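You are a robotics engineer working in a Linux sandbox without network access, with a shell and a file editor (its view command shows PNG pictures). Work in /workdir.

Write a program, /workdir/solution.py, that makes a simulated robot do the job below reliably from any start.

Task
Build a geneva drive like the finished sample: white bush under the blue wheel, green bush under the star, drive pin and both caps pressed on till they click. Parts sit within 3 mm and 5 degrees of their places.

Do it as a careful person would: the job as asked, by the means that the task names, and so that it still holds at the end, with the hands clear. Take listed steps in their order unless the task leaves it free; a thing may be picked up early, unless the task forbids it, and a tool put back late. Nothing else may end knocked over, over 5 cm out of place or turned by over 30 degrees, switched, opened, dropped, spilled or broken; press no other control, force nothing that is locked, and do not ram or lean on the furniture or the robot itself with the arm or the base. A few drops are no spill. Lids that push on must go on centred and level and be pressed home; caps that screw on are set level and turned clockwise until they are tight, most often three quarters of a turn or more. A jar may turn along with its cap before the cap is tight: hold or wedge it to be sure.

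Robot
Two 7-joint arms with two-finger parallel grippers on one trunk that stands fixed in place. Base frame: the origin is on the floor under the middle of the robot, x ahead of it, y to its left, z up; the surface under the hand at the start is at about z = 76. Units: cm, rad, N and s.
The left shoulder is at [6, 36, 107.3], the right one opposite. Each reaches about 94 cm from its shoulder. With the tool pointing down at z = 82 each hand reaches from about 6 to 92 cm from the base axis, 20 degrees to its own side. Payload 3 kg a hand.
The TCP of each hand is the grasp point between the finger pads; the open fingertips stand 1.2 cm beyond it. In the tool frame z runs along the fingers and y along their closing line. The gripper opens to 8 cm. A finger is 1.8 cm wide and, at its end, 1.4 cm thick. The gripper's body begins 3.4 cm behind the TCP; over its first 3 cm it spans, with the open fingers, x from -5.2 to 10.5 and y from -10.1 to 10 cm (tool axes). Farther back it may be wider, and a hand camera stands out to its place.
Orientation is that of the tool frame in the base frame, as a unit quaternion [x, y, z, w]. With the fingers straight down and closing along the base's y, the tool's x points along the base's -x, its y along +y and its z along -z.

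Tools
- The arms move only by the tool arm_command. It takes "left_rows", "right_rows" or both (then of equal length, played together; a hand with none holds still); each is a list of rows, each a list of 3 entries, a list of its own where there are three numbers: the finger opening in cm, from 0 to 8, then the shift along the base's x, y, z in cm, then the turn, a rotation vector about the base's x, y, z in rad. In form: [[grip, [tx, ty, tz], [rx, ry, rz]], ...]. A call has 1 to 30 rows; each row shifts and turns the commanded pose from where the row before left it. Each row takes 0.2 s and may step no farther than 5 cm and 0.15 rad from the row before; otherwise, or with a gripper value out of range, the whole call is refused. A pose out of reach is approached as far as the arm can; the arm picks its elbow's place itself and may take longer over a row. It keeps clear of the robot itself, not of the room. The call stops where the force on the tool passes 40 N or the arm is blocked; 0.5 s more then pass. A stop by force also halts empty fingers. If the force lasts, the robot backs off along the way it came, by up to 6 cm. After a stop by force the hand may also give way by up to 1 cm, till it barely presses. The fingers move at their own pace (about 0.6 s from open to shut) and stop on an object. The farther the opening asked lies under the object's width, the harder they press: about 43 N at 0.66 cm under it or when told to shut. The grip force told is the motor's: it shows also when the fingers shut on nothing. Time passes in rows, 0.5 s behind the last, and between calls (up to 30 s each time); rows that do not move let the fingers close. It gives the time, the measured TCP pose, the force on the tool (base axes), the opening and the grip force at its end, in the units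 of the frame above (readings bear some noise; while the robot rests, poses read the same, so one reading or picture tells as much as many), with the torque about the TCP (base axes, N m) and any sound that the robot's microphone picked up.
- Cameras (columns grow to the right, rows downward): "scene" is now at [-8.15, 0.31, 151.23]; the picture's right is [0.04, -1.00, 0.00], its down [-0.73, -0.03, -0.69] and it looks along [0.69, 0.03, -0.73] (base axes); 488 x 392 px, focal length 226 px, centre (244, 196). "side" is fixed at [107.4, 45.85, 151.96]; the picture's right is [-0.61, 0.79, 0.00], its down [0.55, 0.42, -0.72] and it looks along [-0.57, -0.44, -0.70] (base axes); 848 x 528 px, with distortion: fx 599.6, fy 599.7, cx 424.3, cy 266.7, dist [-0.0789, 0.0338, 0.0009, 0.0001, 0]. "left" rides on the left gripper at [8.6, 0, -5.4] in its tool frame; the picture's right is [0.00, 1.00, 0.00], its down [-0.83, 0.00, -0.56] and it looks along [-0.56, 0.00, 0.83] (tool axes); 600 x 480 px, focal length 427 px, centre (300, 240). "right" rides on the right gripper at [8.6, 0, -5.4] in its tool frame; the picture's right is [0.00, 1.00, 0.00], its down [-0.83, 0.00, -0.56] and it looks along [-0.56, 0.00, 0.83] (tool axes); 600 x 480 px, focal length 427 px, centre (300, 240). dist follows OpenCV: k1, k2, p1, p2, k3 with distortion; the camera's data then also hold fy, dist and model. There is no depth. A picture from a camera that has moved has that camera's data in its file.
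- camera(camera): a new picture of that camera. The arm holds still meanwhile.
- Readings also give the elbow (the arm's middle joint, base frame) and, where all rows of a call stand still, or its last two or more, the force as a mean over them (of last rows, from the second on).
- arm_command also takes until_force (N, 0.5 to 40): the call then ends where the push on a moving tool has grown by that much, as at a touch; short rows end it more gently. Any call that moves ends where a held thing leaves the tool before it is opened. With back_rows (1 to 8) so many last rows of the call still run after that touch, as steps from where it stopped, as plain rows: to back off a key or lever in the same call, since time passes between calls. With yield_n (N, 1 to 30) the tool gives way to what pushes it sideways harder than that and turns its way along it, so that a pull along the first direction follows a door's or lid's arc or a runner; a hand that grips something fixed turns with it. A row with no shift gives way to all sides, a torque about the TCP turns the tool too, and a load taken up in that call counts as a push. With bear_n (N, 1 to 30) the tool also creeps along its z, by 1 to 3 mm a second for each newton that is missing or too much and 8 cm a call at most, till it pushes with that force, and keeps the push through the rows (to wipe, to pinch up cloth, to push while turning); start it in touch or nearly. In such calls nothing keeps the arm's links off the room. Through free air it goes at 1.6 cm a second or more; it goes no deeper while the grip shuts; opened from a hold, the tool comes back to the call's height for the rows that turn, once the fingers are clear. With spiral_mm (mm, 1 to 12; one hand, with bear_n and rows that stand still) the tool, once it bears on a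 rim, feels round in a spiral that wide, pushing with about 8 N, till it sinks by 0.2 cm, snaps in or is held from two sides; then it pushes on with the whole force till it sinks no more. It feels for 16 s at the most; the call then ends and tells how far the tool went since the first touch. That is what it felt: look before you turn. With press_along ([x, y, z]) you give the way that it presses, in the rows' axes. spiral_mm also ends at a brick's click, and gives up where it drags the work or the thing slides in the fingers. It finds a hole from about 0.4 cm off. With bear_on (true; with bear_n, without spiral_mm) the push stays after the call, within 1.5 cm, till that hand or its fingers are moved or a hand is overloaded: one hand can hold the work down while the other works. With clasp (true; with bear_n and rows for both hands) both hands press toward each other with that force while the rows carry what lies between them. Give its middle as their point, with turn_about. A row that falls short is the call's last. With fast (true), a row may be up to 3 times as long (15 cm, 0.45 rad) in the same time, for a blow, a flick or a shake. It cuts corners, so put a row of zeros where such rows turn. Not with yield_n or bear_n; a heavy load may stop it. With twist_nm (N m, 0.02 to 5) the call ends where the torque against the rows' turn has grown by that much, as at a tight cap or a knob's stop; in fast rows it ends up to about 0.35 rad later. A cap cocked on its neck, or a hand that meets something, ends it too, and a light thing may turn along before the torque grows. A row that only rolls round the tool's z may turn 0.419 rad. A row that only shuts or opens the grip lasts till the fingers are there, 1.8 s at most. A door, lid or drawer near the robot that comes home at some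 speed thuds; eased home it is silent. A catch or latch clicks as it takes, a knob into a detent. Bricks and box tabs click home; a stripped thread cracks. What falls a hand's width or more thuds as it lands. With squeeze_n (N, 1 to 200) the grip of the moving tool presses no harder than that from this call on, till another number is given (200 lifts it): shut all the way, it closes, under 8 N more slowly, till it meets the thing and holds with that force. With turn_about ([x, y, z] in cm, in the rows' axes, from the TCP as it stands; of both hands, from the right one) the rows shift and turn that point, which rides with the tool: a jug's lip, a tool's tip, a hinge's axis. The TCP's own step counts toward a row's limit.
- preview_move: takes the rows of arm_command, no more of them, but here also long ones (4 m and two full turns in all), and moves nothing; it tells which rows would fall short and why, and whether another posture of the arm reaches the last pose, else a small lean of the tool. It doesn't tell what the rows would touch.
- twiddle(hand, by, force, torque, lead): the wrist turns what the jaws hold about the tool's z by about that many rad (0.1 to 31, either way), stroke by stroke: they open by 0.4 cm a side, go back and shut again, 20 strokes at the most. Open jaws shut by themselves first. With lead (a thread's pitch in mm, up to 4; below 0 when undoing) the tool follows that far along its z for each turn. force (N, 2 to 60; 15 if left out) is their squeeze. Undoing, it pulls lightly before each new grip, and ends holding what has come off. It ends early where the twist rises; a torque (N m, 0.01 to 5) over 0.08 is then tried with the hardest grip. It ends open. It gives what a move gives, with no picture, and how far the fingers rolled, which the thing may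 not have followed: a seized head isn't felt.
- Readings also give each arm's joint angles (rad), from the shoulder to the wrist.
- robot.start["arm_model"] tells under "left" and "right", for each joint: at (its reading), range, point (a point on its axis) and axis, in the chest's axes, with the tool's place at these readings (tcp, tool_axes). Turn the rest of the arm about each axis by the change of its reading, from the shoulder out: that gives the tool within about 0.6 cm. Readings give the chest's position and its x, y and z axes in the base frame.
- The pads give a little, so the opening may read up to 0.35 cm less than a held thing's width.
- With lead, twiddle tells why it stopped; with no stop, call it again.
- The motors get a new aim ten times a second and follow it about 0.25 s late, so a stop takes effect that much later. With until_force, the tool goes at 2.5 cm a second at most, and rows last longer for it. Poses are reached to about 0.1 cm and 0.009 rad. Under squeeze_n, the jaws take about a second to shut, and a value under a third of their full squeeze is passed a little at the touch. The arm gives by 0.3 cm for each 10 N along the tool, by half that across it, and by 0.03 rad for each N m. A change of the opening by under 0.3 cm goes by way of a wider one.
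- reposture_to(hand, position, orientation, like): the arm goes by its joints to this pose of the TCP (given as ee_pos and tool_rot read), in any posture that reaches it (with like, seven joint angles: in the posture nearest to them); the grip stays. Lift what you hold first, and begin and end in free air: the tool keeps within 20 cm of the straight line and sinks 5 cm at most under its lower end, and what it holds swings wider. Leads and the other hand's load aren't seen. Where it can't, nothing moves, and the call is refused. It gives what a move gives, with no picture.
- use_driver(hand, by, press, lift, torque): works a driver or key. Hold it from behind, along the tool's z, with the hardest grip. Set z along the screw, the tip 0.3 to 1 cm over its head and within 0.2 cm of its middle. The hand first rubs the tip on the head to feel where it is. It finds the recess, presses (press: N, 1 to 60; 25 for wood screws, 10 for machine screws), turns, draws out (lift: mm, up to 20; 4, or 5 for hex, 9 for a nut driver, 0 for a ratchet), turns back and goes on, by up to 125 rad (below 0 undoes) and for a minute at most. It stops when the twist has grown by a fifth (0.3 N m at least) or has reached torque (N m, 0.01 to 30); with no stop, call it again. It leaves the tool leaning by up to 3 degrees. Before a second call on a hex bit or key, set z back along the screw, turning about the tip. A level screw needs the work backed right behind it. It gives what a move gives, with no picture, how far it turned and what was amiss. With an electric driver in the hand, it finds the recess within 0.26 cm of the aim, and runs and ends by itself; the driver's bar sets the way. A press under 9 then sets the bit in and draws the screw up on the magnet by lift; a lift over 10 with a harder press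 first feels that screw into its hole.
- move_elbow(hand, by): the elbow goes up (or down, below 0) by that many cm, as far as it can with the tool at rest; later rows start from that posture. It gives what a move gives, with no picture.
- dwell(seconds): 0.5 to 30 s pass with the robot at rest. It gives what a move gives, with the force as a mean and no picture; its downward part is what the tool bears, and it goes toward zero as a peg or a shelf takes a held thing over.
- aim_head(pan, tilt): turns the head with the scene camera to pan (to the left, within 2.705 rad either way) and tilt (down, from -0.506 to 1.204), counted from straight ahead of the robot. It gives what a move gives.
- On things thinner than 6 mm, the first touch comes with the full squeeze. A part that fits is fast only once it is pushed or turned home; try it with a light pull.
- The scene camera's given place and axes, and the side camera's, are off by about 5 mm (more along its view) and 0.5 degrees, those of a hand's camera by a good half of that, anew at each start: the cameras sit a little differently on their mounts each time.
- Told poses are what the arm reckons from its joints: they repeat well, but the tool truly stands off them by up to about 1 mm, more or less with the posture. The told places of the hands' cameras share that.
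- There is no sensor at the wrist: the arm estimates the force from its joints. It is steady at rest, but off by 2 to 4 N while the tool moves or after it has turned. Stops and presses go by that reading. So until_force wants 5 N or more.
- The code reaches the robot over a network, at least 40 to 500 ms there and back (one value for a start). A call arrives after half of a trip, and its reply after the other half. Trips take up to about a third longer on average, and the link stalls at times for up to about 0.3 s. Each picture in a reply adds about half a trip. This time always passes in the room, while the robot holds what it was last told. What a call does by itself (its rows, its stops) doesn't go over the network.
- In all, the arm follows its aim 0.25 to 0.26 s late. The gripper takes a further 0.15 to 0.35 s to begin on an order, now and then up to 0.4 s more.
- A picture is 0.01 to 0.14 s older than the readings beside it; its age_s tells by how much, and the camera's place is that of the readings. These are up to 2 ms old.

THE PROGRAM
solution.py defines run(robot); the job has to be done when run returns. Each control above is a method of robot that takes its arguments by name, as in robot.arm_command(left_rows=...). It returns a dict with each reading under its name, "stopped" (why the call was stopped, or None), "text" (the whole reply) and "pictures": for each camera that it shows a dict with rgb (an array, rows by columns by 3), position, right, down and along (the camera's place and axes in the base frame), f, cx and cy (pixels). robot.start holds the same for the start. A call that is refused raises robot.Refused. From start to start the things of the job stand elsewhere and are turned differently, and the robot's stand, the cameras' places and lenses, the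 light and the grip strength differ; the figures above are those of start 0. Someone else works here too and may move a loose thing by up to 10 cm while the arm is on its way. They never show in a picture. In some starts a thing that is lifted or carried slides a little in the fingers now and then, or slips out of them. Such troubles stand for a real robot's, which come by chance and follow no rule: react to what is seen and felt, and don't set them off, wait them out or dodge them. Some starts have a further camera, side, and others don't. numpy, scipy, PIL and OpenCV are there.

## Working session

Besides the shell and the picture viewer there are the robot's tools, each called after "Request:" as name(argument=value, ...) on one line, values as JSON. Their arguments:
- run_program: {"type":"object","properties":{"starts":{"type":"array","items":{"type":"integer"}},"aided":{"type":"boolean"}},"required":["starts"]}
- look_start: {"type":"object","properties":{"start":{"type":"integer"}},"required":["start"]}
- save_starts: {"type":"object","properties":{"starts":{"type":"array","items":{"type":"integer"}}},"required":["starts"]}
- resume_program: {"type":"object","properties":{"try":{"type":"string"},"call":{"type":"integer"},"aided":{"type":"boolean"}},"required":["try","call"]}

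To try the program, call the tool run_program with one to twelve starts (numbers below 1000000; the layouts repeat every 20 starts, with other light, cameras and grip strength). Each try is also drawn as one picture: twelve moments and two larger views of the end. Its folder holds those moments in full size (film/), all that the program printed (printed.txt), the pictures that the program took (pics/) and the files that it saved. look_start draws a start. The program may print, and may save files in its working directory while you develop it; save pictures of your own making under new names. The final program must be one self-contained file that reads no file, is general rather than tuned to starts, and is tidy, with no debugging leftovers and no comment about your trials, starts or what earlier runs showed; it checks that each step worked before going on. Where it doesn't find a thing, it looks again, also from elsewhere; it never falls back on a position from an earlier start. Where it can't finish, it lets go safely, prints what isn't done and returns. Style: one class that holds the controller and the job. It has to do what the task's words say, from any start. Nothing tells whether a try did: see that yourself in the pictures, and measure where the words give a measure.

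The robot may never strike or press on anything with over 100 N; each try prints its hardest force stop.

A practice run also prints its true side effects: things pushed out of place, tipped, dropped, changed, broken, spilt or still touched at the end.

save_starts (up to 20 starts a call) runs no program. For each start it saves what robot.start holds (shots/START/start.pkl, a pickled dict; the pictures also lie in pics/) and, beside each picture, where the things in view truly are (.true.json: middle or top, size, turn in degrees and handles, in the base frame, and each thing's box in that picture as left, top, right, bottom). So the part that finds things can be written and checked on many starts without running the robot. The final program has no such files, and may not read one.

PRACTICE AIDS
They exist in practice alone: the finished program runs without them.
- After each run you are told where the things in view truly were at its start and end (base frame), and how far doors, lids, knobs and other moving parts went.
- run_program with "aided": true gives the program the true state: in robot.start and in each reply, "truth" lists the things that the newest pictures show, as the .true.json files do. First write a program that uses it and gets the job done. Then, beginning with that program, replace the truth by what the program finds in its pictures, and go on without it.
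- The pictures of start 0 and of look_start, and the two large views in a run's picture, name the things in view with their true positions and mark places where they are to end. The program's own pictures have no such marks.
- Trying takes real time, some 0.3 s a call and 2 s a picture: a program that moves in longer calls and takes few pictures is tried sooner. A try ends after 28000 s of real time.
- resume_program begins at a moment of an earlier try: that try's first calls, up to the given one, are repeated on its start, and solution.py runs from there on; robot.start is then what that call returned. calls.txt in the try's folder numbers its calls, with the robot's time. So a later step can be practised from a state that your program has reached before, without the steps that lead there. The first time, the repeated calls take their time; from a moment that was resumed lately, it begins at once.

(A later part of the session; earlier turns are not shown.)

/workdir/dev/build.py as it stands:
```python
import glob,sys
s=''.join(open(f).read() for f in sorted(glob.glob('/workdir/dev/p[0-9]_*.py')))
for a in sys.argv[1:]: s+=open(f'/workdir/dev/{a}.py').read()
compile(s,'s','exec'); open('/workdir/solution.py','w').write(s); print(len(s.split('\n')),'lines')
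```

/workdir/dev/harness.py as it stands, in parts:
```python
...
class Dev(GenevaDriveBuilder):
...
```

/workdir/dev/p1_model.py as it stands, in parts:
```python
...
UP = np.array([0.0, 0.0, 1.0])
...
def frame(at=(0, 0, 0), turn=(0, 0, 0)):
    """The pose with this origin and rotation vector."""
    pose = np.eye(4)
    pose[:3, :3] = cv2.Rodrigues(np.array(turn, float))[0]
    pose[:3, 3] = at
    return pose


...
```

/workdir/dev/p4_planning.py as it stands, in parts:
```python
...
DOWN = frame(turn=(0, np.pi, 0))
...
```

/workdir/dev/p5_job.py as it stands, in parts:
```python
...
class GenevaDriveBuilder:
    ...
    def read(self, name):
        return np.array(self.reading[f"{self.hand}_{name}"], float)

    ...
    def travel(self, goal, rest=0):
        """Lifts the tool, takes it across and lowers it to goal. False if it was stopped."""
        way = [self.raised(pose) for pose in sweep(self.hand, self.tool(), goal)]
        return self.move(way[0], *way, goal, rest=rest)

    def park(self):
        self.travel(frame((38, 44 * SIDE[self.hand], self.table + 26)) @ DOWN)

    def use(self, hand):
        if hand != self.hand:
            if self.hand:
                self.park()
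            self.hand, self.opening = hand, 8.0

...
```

Request:
run_program(starts=[4,5], aided=true)

```text
start 4: the program ran to its end; ended at 415 s after 191 calls; force stops 0; side effects: none; picture: runs/005_start4/film.png
truly, at the start (base frame, cm): short bush middle [60.8, 31.6, 76.5], turned -104.0 degrees; long bush middle [48.3, 20.9, 77.0], turned -169.0 degrees; drive wheel middle [46.7, -7.8, 77.5], turned -170.0 degrees; star wheel middle [62.6, -9.7, 77.0], turned -147.0 degrees; drive pin middle [48.8, 32.3, 78.2], turned 13.0 degrees; shaft cap middle [42.9, 6.6, 76.7], turned 121.0 degrees; shaft cap middle [47.0, 26.4, 76.7], turned -143.0 degrees; geneva drive board middle [60.0, 12.0, 79.5], turned -90.0 degrees; pin rest middle [66.0, 32.0, 76.7], turned -90.0 degrees; finished geneva sample middle [60.5, 52.0, 79.8], turned -90.0 degrees; brake lever middle [81.0, 43.6, 90.0], turned to 0.0 degrees (shut 0.0, open -35.0); model carrier middle [82.1, 15.2, 80.5], turned -91.0 degrees
truly, at the end (base frame, cm): short bush middle [60.6, 16.4, 78.6], turned -110.0 degrees; long bush middle [48.3, 20.9, 77.0], turned -169.0 degrees; drive wheel middle [60.6, 16.4, 80.5], turned -178.0 degrees; star wheel middle [62.6, -9.7, 77.0], turned -147.0 degrees; drive pin middle [48.8, 32.3, 78.2], turned 13.0 degrees; shaft cap middle [42.9, 6.6, 76.7], turned 121.0 degrees; shaft cap middle [47.0, 26.4, 76.7], turned -143.0 degrees; finished geneva sample middle [60.5, 52.0, 79.8], turned -90.0 degrees; pin rest middle [66.0, 32.0, 76.7], turned -90.0 degrees; brake lever middle [81.0, 43.6, 90.0], turned to 0.0 degrees (shut 0.0, open -35.0)
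truly, parts that move: brake lever turns from 0 (shut) to -35 (open) degrees: 0 at the start, 0 to 0 on the way, 0 at the end; hand wheel turns from 0 (shut) to 360 (open) degrees: -0 at the start, -0 to -0 on the way, -0 at the end
Stopped: the blue wheel isn't to be seen. Not fitted: blue wheel, green bush, star, drive pin, wheel's cap, star's cap

start 5: the program ran to its end; ended at 300 s after 154 calls; force stops 0; side effects: none; picture: runs/005_start5/film.png
truly, at the start (base frame, cm): short bush middle [60.2, 6.9, 76.5], turned 29.0 degrees; long bush middle [68.7, 13.3, 77.0], turned -106.0 degrees; drive wheel middle [53.9, -19.1, 77.5], turned -176.0 degrees; star wheel middle [73.9, -29.1, 77.0], turned 123.0 degrees; drive pin middle [52.2, 6.7, 78.2], turned -93.0 degrees; shaft cap middle [57.0, 19.3, 76.7], turned 60.0 degrees; shaft cap middle [56.1, 0.3, 76.7], turned 113.0 degrees; finished geneva sample middle [70.5, 32.0, 79.8], turned -90.0 degrees; pin rest middle [76.0, 12.0, 76.7], turned -90.0 degrees; geneva drive board middle [70.0, -8.0, 79.5], turned -90.0 degrees; brake lever middle [91.0, 23.6, 90.0], turned to 0.0 degrees (shut 0.0, open -35.0)
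truly, at the end (base frame, cm): short bush middle [70.9, -3.5, 78.6], turned 19.0 degrees; long bush middle [70.8, -10.4, 79.1], turned -76.0 degrees; drive wheel middle [70.9, -3.5, 80.5], turned 89.0 degrees; star wheel middle [70.8, -10.5, 81.0], turned 150.0 degrees; drive pin middle [70.9, 0.0, 81.4], turned -93.0 degrees; shaft cap middle [70.8, -10.5, 82.9], turned 40.0 degrees; shaft cap middle [70.9, -3.5, 82.9], turned 124.0 degrees; finished geneva sample middle [70.5, 32.0, 79.8], turned -90.0 degrees
truly, parts that move: brake lever turns from 0 (shut) to -35 (open) degrees: 0 at the start, 0 to 0 on the way, 0 at the end
```

```bash
cd /workdir; cut -c1-900 runs/005_start5/log.txt | head -2;  tail -n +3 runs/005_start5/log.txt | cut -c1-190 | sed "s/{'until_force': /u/"| awk '!/^    #/ || /stop|snap|force|hand/'; echo; grep -v "^    " runs/005_start4/log.txt | cut -c1-170 | head -30
```

```text
    preview {'stopped': 'None', 'text': 'every row is in reach', 'every row is in reach': '', 'pictures': '{}'}
    preview {'stopped': 'None', 'text': 'left hand would fall short: row 2, 3 (row 2: the arm is stretched; short by 42.1 cm and 0.297 rad; another posture of the arm reaches the last pose)', 'left hand would fall short': 'row 2, 3 (row 2: the arm is stretched; short by 42.1 cm and 0.297 rad; another posture of the arm reaches the last pose)', 'pictures': '{}'}
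cal [70.03 -8.01 78.04] t0 y0.1 0.22 [ 9.08  0.28 -6.08]
cal [70.04 -7.99 78.04] t0 y0.3 0.24 [ 8.28  0.08 -4.98]
 #51 t94 l survey  sample [70.38 31.96 78.27] t0 y0.2
   white bush [60.13  7.01 76.04] t0 y0.0
   blue wheel [ 53.87 -19.01  76.04] t0 y-175.5
   green bush [68.73 13.36 76.04] t0 y-0.0
   star [ 73.91 -29.02  76.04] t0 y32.7
   drive pin [52.12  6.75 76.04] t0 y-0.0
   wheel's cap [56.09  0.41 76.04] t0 y0.0
   star's cap [56.96 19.41 76.04] t0 y0.0
   pin rest [76.03 12.12 76.04] t0 y-0.0 L [0.87, 0.65]
plan white bush 1.8s [('r', np.float64(4.0), np.float64(0.0), 0.6), ('l', np.float64(4.1), np.float64(0.0), 0.6), ('r', np.float64(4.1), np.float64(-0.1), 0.6)]
 #59 t116 r pick True [60.13  6.85 76.04] t0 y0.0 err [-0.07 -0.05  0.04] tt0 hold [ 0.05 -0.01  0.73] w 2.13 f 21 L [0.0, 0.83]
 #61 t120 r check_hold True [70.89 -3.48 84.38] t0 y-9.7 err [-0.01 -0.08 -0.02] tt0 hold [ 0.05 -0.01  0.73] L [0.8, 0.8]
 #64 t126 r insert True off [-0.02 -0.07  0.56] L []
 #67 t130 r find_on_seat True [70.83 -3.51 78.1 ] t0 y0.1 err [ 0.03 -0.01  0.  ] tt0 off [ 0.   -0.    0.01] L [0.75]
plan blue wheel 0.4s [('r', np.float64(0.5), np.float64(0.0), 0), ('l', np.float64(0.6), np.float64(0.0), 0), ('r', np.float64(1.1), np.float64(0.15), 0)]
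 #73 t140 r pick True [ 53.89 -19.11  76.03] t0 y-175.9 err [-0.01 -0.01 -0.02] tt0 yerr 0.1 hold [-0.    0.    0.79] w 1.57 f 21 L [0.32, 0.86]
 #75 t145 r check_hold True [70.78 -3.52 84.35] t0 y89.5 err [-0.02 -0.02  0.  ] tt0 yerr -0.5 hold [-0.    0.    0.82] L [0.88, 0.89]
 #78 t151 r insert True off [ 0.01 -0.    0.03] L []
 #81 t155 r find_on_seat True [70.83 -3.5  79.1 ] t0 y90.5 err [-0.07  0.    0.05] tt0 yerr -0.5 off [0.   0.01 0.01] L [0.81]
plan green bush 1.7s [('r', np.float64(1.8), np.float64(-0.2), 0.2), ('r', np.float64(2.0), np.float64(-0.3), 0.2), ('r', np.float64(2.1), np.float64(-0.1), 0.6)]
 #87 t166 r pick True [68.62 13.24 76.04] t0 y-0.0 err [-0.08 -0.06  0.04] tt0 hold [-0.02 -0.    0.91] w 2.13 f 21 L [0.19, 0.91]
 #89 t171 r check_hold True [ 70.87 -10.43  84.29] t0 y30.2 err [-0.03 -0.13 -0.01] tt1 hold [-0.01 -0.    0.93] L [0.83, 0.84]
 #92 t177 r insert True off [-0.03 -0.08  0.19] L []
 #95 t181 r find_on_seat True [ 70.83 -10.5   78.1 ] t0 y0.1 err [ 0.03 -0.   -0.  ] tt0 off [-0.01  0.    0.01] L [0.66]
plan star 0.6s [('r', np.float64(0.0), np.float64(0.0), 0), ('r', np.float64(0.6), np.float64(0.15), 0), ('r', np.float64(0.6), np.float64(-0.15), 0)]
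 #101 t191 r pick True [ 73.82 -29.12  76.04] t0 y32.9 err [-0.07 -0.02 -0.01] tt0 yerr -0.1 hold [ 0.05 -0.    0.7 ] w 2.13 f 21 L [0.0, 0.87]
 #103 t196 r check_hold True [ 70.83 -10.53  84.31] t0 y60.3 err [-0.07 -0.03 -0.04] tt0 yerr 0.3 hold [ 0.05 -0.    0.72] L [0.85, 0.86]
 #106 t201 r insert True off [-0.01 -0.04  0.03] L []
 #109 t205 r find_on_seat True [ 70.84 -10.51  80.08] t0 y0.2 err [ 0.04 -0.01  0.03] tt0 yerr 0.2 off [ 0.   -0.01 -0.01] L [0.87]
plan drive pin 0.7s [('l', np.float64(0.4), np.float64(0.0), 0), ('r', np.float64(0.4), np.float64(0.0), 0), ('r', np.float64(0.6), np.float64(0.1), 0)]
 #116 t223 l pick True [52.07  6.68 76.04] t0 y0.0 err [-0.03  0.08  0.04] tt0 hold [ 0.06 -0.02  0.28] w 1.65 f 22 L [0.0, 0.88]
 #118 t227 l check_hold True [70.8   0.01 81.23] t0 y0.0 err [-0.1   0.11  0.03] tt0 hold [ 0.07 -0.02  0.27] L [0.74, 0.73]
 #118 t227 l pin_hole  [70.84 -3.44 79.1 ] t0 y91.0 err [-0.06  0.06  0.05] tt0 yerr 0.0 L []
    #121 232.5 u16} [70.9, 0.03, 82.87] F [0.8, -0.4, 13.6] w 1.65 snap 
 #121 t232 l insert True off [ 0.07 -0.01 -0.05] L []
 #121 t232 l turn_crank  [70.85  0.05 79.2 ] t0 y0.2 L []
 #124 t237 l find_on_seat True [70.79  0.07 79.38] t0 y0.3 err [-0.11  0.07  0.18] tt0 off [0.02 0.01 0.13] L [0.84]
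plan wheel's cap 0.7s [('r', np.float64(3.1), np.float64(0.0), 0), ('l', np.float64(3.2), np.float64(0.0), 0), ('l', np.float64(3.5), np.float64(-0.1), 0)]
 #131 t255 r pick True [56.02  0.2  76.04] t0 y0.0 err [-0.08 -0.1  -0.03] tt0 hold [0.05 0.   0.6 ] w 1.73 f 21 L [0.19, 0.84]
 #133 t260 r check_hold True [70.89 -3.52 84.35] t0 y9.8 err [-0.11 -0.12  0.08] tt0 hold [0.05 0.   0.6 ] L [0.86, 0.88]
    #136 265.1 u16} [70.85, -3.49, 83.45] F [-2.4, -1.6, 2.2] w 1.73 snap row 10 (right hand): the force on the tool changed by as much as
 #136 t265 r insert True off [ 0.01 -0.03 -0.09] L []
 #139 t269 r find_on_seat True [70.83 -3.51 82.1 ] t0 y0.1 err [ 0.03 -0.01 -0.07] tt0 off [ 0.   -0.   -0.04] L [0.93]
plan star's cap 0.6s [('r', np.float64(3.4), np.float64(0.0), 0), ('r', np.float64(3.6), np.float64(-0.1), 0), ('r', np.float64(3.7), np.float64(0.1), 0)]
 #145 t279 r pick True [57.08 19.12 76.04] t0 y-0.0 err [-0.02 -0.08  0.07] tt0 hold [ 0.12 -0.    0.57] w 1.73 f 21 L [0.09, 0.92]
 #147 t285 r check_hold True [ 70.86 -10.55  84.35] t0 y-20.1 err [-0.04 -0.14 -0.02] tt0 hold [ 0.12 -0.    0.57] L [0.87, 0.88]
    #150 290.5 u16} [70.96, -10.4, 83.3] F [-2.1, -4.4, 8.6] w 1.78 snap 
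 #150 t290 r insert True off [ 0.04  0.03 -0.21] L []
 #153 t295 r find_on_seat True [ 70.84 -10.51  82.1 ] t0 y0.1 err [ 0.04 -0.01 -0.07] tt0 off [-0.   -0.   -0.04] L [0.85]

cal [60.01 12.03 78.01] t0 y0.1 0.21 [ 8.44 -0.42 -5.61]
cal [60.03 12.01 78.02] t0 y0.1 0.18 [ 8.53  0.07 -5.52]
 #51 t93 l survey  sample [60.5  52.14 78.  ] t0 y-0.1
   white bush [60.79 31.64 76.02] t0 y-0.0
   blue wheel [46.77 -7.82 76.02] t0 y-169.5
   green bush [48.32 20.85 76.02] t0 y0.0
   star [62.6  -9.72 76.02] t0 y3.0
   drive pin [48.83 32.31 76.02] t0 y-0.0
   wheel's cap [42.83  6.67 76.02] t0 y0.0
   star's cap [47.08 26.47 76.02] t0 y0.0
   pin rest [66.09 32.09 76.02] t0 y0.0 L [0.0, 0.17]
plan white bush 0.9s [('l', np.float64(4.0), np.float64(0.0), 0.6), ('l', np.float64(4.1), np.float64(0.1), 0.6), ('l', np.float64(4.2), np.float64(-0.1), 0.6)]
 #57 t107 l pick True [60.83 31.66 76.02] t0 y0.0 err [ 0.03 -0.04  0.02] tt0 hold [-0.03 -0.    0.71] w 2.11 f 24 L [0.0, 0.8]
 #59 t112 l check_hold True [60.81 16.52 84.26] t0 y-9.7 err [ 0.01  0.02 -0.04] tt0 hold [-0.03 -0.    0.74] L [0.71, 0.72]
 #62 t118 l insert True off [ 0.   -0.02  0.6 ] L []
 #65 t122 l find_on_seat True [60.82 16.51 78.06] t0 y0.1 err [ 0.02  0.01 -0.04] tt0 off [-0.    0.   -0.01] L [0.65]
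plan blue wheel 0.4s [('l', np.float64(0.6), np.float64(0.0), 0), ('r', np.float64(0.6), np.float64(0.0), 0), ('r', np.float64(1.2), np.float64(-0.15), 0)]
 #71 t133 l pick True [46.7  -7.72 76.01] t0 y-169.7 err [ 0.   -0.02 -0.04] tt0 yerr 0.3 hold [0.05 0.01 0.89] w 1.56 f 26 L [0.0, 0.87]
 #73 t138 l check_hold True [60.76 16.51 84.26] t0 y90.0 err [0.05 0.01 0.01] tt0 yerr 0.0 hold [0.05 0.01 0.9 ] L [0.88, 0.89]
 #78 t151 l insert True off [-0.28  0.09  0.02] L []
 #81 t156 l find_on_seat False [60.82 16.51 79.01] t0 y95.4 err [ 0.32 -0.09 -0.04] tt0 yerr 5.4 off [-0.    0.   -0.06] L [0.3]
 #106 t210 l search  [60.43 16.42 79.04] t4 y-2.9 err [-0.12 -0.26 -0.02] tt0 yerr -92.9 L [0.38, 0.26]
plan blue wheel 0.8s [('r', np.float64(0.8), np.float64(0.0), 0), ('l', np.float64(0.8), np.float64(0.0), 0), ('l', np.float64(1.2), np.float64(-0.15), 0)]
 #114 t234 r pick True [60.51 16.41 79.03] t4 y-3.3 err [-0.14 -0.07 -0.02] tt0 yerr -93.3 hold [-0.09 -0.07  0.83] w 1.56 f 25 L [0.13, 0.62]
 #116 t239 r check_hold True [60.8  16.52 84.32] t3 y91.9 err [ 0.04 -0.04 -0.03] tt3 yerr -91.1 hold [-0.28 -0.02  0.85] L [0.47, 0.86]
 #121 t250 r insert True off [-0.15 -0.07 -0.03] L []
 #124 t254 r find_on_seat False [60.8  16.53 79.06] t0 y84.3 err [0.2  0.13 0.01] tt0 yerr -97.7 off [-0. -0. -0.] L [0.39]
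```

```bash
cd /workdir; awk '/#73 /,/#81 /' runs/005_start4/log.txt | cut -c1-420;  awk '/#116 /,/#124 /' runs/005_start4/log.txt | cut -c1-420; grep "^    #" runs/005_start5/log.txt | cut -c1-120| sed "s/{'until_force': /u/"
```

```text
 #73 t138 l check_hold True [60.76 16.51 84.26] t0 y90.0 err [0.05 0.01 0.01] tt0 yerr 0.0 hold [0.05 0.01 0.9 ] L [0.88, 0.89]
    #74 140.1 {'until_force': 9} [60.71, 16.45, 87.09] F [0.6, -1.2, -1.1] w 1.56  
    #75 141.3 {'until_force': 9} [60.82, 16.47, 86.69] F [0.4, 0.7, 0.9] w 1.56  
    #76 142.7 {'until_force': 9} [60.82, 16.48, 86.08] F [1.2, 1.8, -0.7] w 1.56  row 4 (left hand): the force on the tool changed by as much as w
    #77 150.6 {'spiral_mm': 4, 'bear_n': 9, 'press_along': [0, 0, -1]} [60.5, 16.56, 82.44] F [1.8, 0.9, 0.0] w 1.56  row 30 (left hand): it sank and bears again, or is held from two
      ['the left tool went since the first touch: [-0.31, 0.07, 0.01]', 'stopped in row 30 (left hand): it sank and bears again, or is held from two sides; the commanded pose is now the measured one']
    #78 151.4 {'until_force': 9} [60.5, 16.56, 82.44] F [0.3, -0.1, 0.7] w 1.56  
 #78 t151 l insert True off [-0.28  0.09  0.02] L []
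 #81 t156 l find_on_seat False [60.82 16.51 79.01] t0 y95.4 err [ 0.32 -0.09 -0.04] tt0 yerr 5.4 off [-0.    0.   -0.06] L [0.3]
 #116 t239 r check_hold True [60.8  16.52 84.32] t3 y91.9 err [ 0.04 -0.04 -0.03] tt3 yerr -91.1 hold [-0.28 -0.02  0.85] L [0.47, 0.86]
    #117 241.1 {'until_force': 9} [60.9, 16.28, 86.94] F [-0.3, -1.2, 0.3] w 1.56  
    #118 242.2 {'until_force': 9} [60.95, 16.28, 86.64] F [1.9, 1.0, -0.9] w 1.56  
    #119 243.8 {'until_force': 9} [60.96, 16.29, 86.17] F [-0.4, -0.2, -1.6] w 1.52  row 5 (right hand): the force on the tool changed by as much as 
    #120 249.2 {'spiral_mm': 4, 'bear_n': 9, 'press_along': [0, 0, -1]} [60.73, 16.12, 82.31] F [-0.1, -0.4, -0.6] w 1.52  row 24 (right hand): it sank and bears again, or is held from tw
      ['the right tool went since the first touch: [-0.22, -0.13, -3.8]', 'stopped in row 24 (right hand): it sank and bears again, or is held from two sides; the commanded pose is now the measured one']
    #121 250.0 {'until_force': 9} [60.73, 16.12, 82.32] F [-0.4, 0.0, 0.3] w 1.52  
 #121 t250 r insert True off [-0.15 -0.07 -0.03] L []
 #124 t254 r find_on_seat False [60.8  16.53 79.06] t0 y84.3 err [0.2  0.13 0.01] tt0 yerr -97.7 off [-0. -0. -0.] L [0.39]
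    #57 114.6 u9} [60.21, 6.84, 77.34] F [0.8, 0.1, 0.0] w 3.4  
    #62 121.8 u9} [70.83, -3.44, 85.11] F [0.5, 0.1, 0.5] w 2.13  
    #63 123.0 u9} [70.85, -3.46, 84.65] F [0.5, -1.7, 0.0] w 2.13  
    #64 126.4 u9} [70.84, -3.54, 79.98] F [-2.4, 2.6, -0.7] w 2.13  
    #71 138.7 u9} [53.89, -19.09, 79.31] F [0.2, 0.6, 1.7] w 2.81  
    #76 146.9 u9} [70.84, -3.48, 86.99] F [-0.5, 0.0, -0.8] w 1.57  
    #77 147.9 u9} [70.86, -3.49, 86.61] F [-0.3, -0.2, 0.2] w 1.57  
    #78 151.2 u9} [70.83, -3.51, 82.39] F [-0.1, 0.3, 0.3] w 1.57  
    #85 164.9 u9} [68.47, 13.13, 78.14] F [-1.7, 1.7, 0.5] w 3.35  
    #90 172.7 u9} [70.81, -10.63, 85.8] F [0.4, -0.6, 0.2] w 2.13  
    #91 173.8 u9} [70.7, -10.71, 85.48] F [0.8, 0.5, -1.1] w 2.13  
    #92 177.4 u9} [70.74, -10.77, 80.39] F [-1.2, 0.3, -0.4] w 2.13  
    #99 189.8 u9} [73.88, -29.11, 78.2] F [-1.3, -0.9, -0.6] w 3.43  
    #104 197.3 u9} [70.9, -10.41, 85.94] F [-0.5, -0.3, 0.8] w 2.13  
    #105 198.6 u9} [70.86, -10.47, 85.52] F [-0.9, 0.4, -1.5] w 2.13  
    #106 201.2 u9} [70.86, -10.51, 82.29] F [-0.1, -0.7, 2.0] w 2.13  
    #114 221.2 u9} [52.13, 6.61, 79.74] F [1.2, 0.4, -0.8] w 2.92  
    #119 228.9 u9} [70.78, 0.01, 84.31] F [-0.3, -0.9, 1.1] w 1.65  
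    #120 229.9 u9} [70.9, 0.05, 83.96] F [1.5, -0.1, -1.4] w 1.65  
    #121 232.5 u16} [70.9, 0.03, 82.87] F [0.8, -0.4, 13.6] w 1.65 snap 
    #129 253.8 u9} [56.06, 0.24, 77.44] F [0.7, 0.9, 0.7] w 2.92  
    #134 261.0 u9} [70.84, -3.5, 85.15] F [0.2, 0.7, -0.3] w 1.73  
    #135 262.2 u9} [70.82, -3.46, 84.66] F [-0.5, 0.3, -1.3] w 1.73  
    #136 265.1 u16} [70.85, -3.49, 83.45] F [-2.4, -1.6, 2.2] w 1.73 snap row 10 (right hand): the force 
    #143 277.8 u9} [57.14, 19.23, 77.39] F [1.8, -0.3, 0.8] w 2.94  
    #148 286.7 u9} [70.85, -10.46, 85.13] F [-0.1, 0.9, 1.5] w 1.73  
    #149 287.9 u9} [71.0, -10.4, 84.69] F [-0.4, 0.4, -0.1] w 1.73  
    #150 290.5 u16} [70.96, -10.4, 83.3] F [-2.1, -4.4, 8.6] w 1.78 snap 
```

```bash
cd /workdir/dev; cat > x2.py <<'E'
def _run(s):
    s.use('left'); s.use('right')
    def raw(d,n=1,rest=0,**k):
        s.reading=s.robot.arm_command(right_rows=[[8,[x/n for x in d],[0,0,0]]]*n+[[8,[0,0,0],[0,0,0]]]*rest,**k); return s.read('ee_pos')
    for at,yaw in (((70,-3,90),0),((60,16,90),1.2),((75,6,90),.3)):
        s.park(); g=frame(at,UP*yaw)@DOWN; s.travel(g); p0=s.read('ee_pos'); c=np.zeros(3)
        def show(tag,L): print(tag,' '.join('(%d %d %d)'%tuple(np.round(100*x)) for x in L))
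        def seq(d,n,**k):
            L=[]
            for _ in range(n): c[:]+=d; L.append(raw(d,**k)-p0-c)
            return L
        print('err',p0-at); show('rest',seq([0,0,0],4))
        show('down',seq([0,0,-.3],3,until_force=9)); show('rest',seq([0,0,0],3))
        show('+x',seq([.05,0,0],3)); show('-x',seq([-.05,0,0],4)); show('rest',seq([0,0,0],2))
        show('+y',seq([0,.05,0],3)); show('-y',seq([0,-.05,0],4)); show('rest',seq([0,0,0],2))
        show('down',seq([0,0,-.3],4))
Dev.run=_run
E
python build.py harness x2
```

```text
1192 lines
```

Request:
run_program(starts=[5], aided=true)

```text
start 5: the program ran to its end; ended at 122 s after 105 calls; force stops 0; side effects: none; picture: runs/006_start5/film.png
truly, at the start (base frame, cm): short bush middle [60.2, 6.9, 76.5], turned 29.0 degrees; long bush middle [68.7, 13.3, 77.0], turned -106.0 degrees; drive wheel middle [53.9, -19.1, 77.5], turned -176.0 degrees; star wheel middle [73.9, -29.1, 77.0], turned 123.0 degrees; drive pin middle [52.2, 6.7, 78.2], turned -93.0 degrees; shaft cap middle [57.0, 19.3, 76.7], turned 60.0 degrees; shaft cap middle [56.1, 0.3, 76.7], turned 113.0 degrees; finished geneva sample middle [70.5, 32.0, 79.8], turned -90.0 degrees; pin rest middle [76.0, 12.0, 76.7], turned -90.0 degrees; geneva drive board middle [70.0, -8.0, 79.5], turned -90.0 degrees; brake lever middle [91.0, 23.6, 90.0], turned to 0.0 degrees (shut 0.0, open -35.0)
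truly, at the end (base frame, cm): short bush middle [60.2, 6.9, 76.5], turned 29.0 degrees; long bush middle [68.7, 13.3, 77.0], turned -106.0 degrees; drive wheel middle [53.9, -19.1, 77.5], turned -176.0 degrees; star wheel middle [73.9, -29.1, 77.0], turned 123.0 degrees; drive pin middle [52.2, 6.7, 78.2], turned -93.0 degrees; shaft cap middle [57.0, 19.3, 76.7], turned 60.0 degrees; shaft cap middle [56.1, 0.3, 76.7], turned 113.0 degrees; pin rest middle [76.0, 12.0, 76.7], turned -90.0 degrees; geneva drive board middle [70.0, -8.0, 79.5], turned -90.0 degrees; model carrier middle [92.1, -4.8, 80.5], turned -91.0 degrees; brake lever middle [91.0, 23.6, 90.0], turned to 0.0 degrees (shut 0.0, open -35.0); finished geneva sample middle [70.5, 32.0, 79.8], turned -90.0 degrees; hardboard base middle [102.5, -3.0, 76.9], turned -90.0 degrees; misprinted bracket middle [103.5, -6.1, 78.4], turned -90.0 degrees; printed link middle [105.5, 2.5, 78.5], turned -55.0 degrees; hand wheel middle [104.8, 34.4, 96.7], turned to -0.0 degrees (shut 0.0, open 360.0)
truly, parts that move: brake lever turns from 0 (shut) to -35 (open) degrees: 0 at the start, 0 to 0 on the way, 0 at the end; hand wheel turns from 0 (shut) to 360 (open) degrees: -0 at the start, -0 to -0 on the way, -0 at the end
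err [ 0.12  0.14 -0.04]
rest (0 -3 3) (0 -3 3) (0 -3 2) (0 -3 3)
down (4 -5 4) (0 -3 2) (0 -5 2)
rest (1 -4 4) (1 -4 3) (1 -4 3)
+x (-4 -4 3) (3 -5 4) (-2 -4 5)
-x (3 -4 4) (8 -4 4) (3 -3 4) (8 -3 5)
rest (8 -3 4) (8 -3 4)
+y (10 2 4) (10 -4 2) (-2 2 3)
-y (9 -6 4) (7 0 3) (7 -3 3) (7 3 4)
rest (7 2 4) (7 2 4)
down (8 -1 5) (7 3 -1) (-2 4 3) (5 -2 4)
err [ 0.04  0.13 -0.08]
rest (-1 0 0) (-1 0 0) (-1 0 0) (-1 0 0)
down (0 0 -6) (-2 0 -6) (-1 1 -6)
rest (-1 1 -5) (-1 1 -5) (-1 1 -5)
+x (-6 1 -5) (3 0 -4) (-3 1 -5)
-x (2 1 -5) (7 1 -5) (-2 2 -4) (4 2 -4)
rest (4 2 -4) (4 2 -4)
+y (4 -3 -4) (-6 4 -4) (-5 -3 -5)
-y (-5 3 -5) (-4 -4 -8) (-4 2 -6) (-6 -4 -6)
rest (-7 -3 -4) (-7 -4 -4)
down (0 -5 -3) (0 -1 -4) (-1 -3 -3) (-2 -2 -6)
err [-0.02  0.    0.02]
rest (-2 1 2) (-2 1 1) (-2 1 1) (-2 1 1)
down (-2 1 31) (-7 3 37) (-5 0 31)
rest (-5 2 31) (-5 2 30) (-5 2 31)
+x (-10 2 31) (-9 4 29) (-9 -16 30)
-x (-9 0 29) (-4 0 30) (-12 1 36) (-5 1 34)
rest (-5 1 33) (-5 1 34)
+y (-5 -4 34) (-3 -2 34) (-3 -7 35)
-y (-3 -2 35) (-3 3 35) (-4 -1 35) (-4 5 32)
rest (-4 5 33) (-4 5 33)
down (-5 5 31) (-2 4 31) (-4 4 29) (-3 2 30)
```

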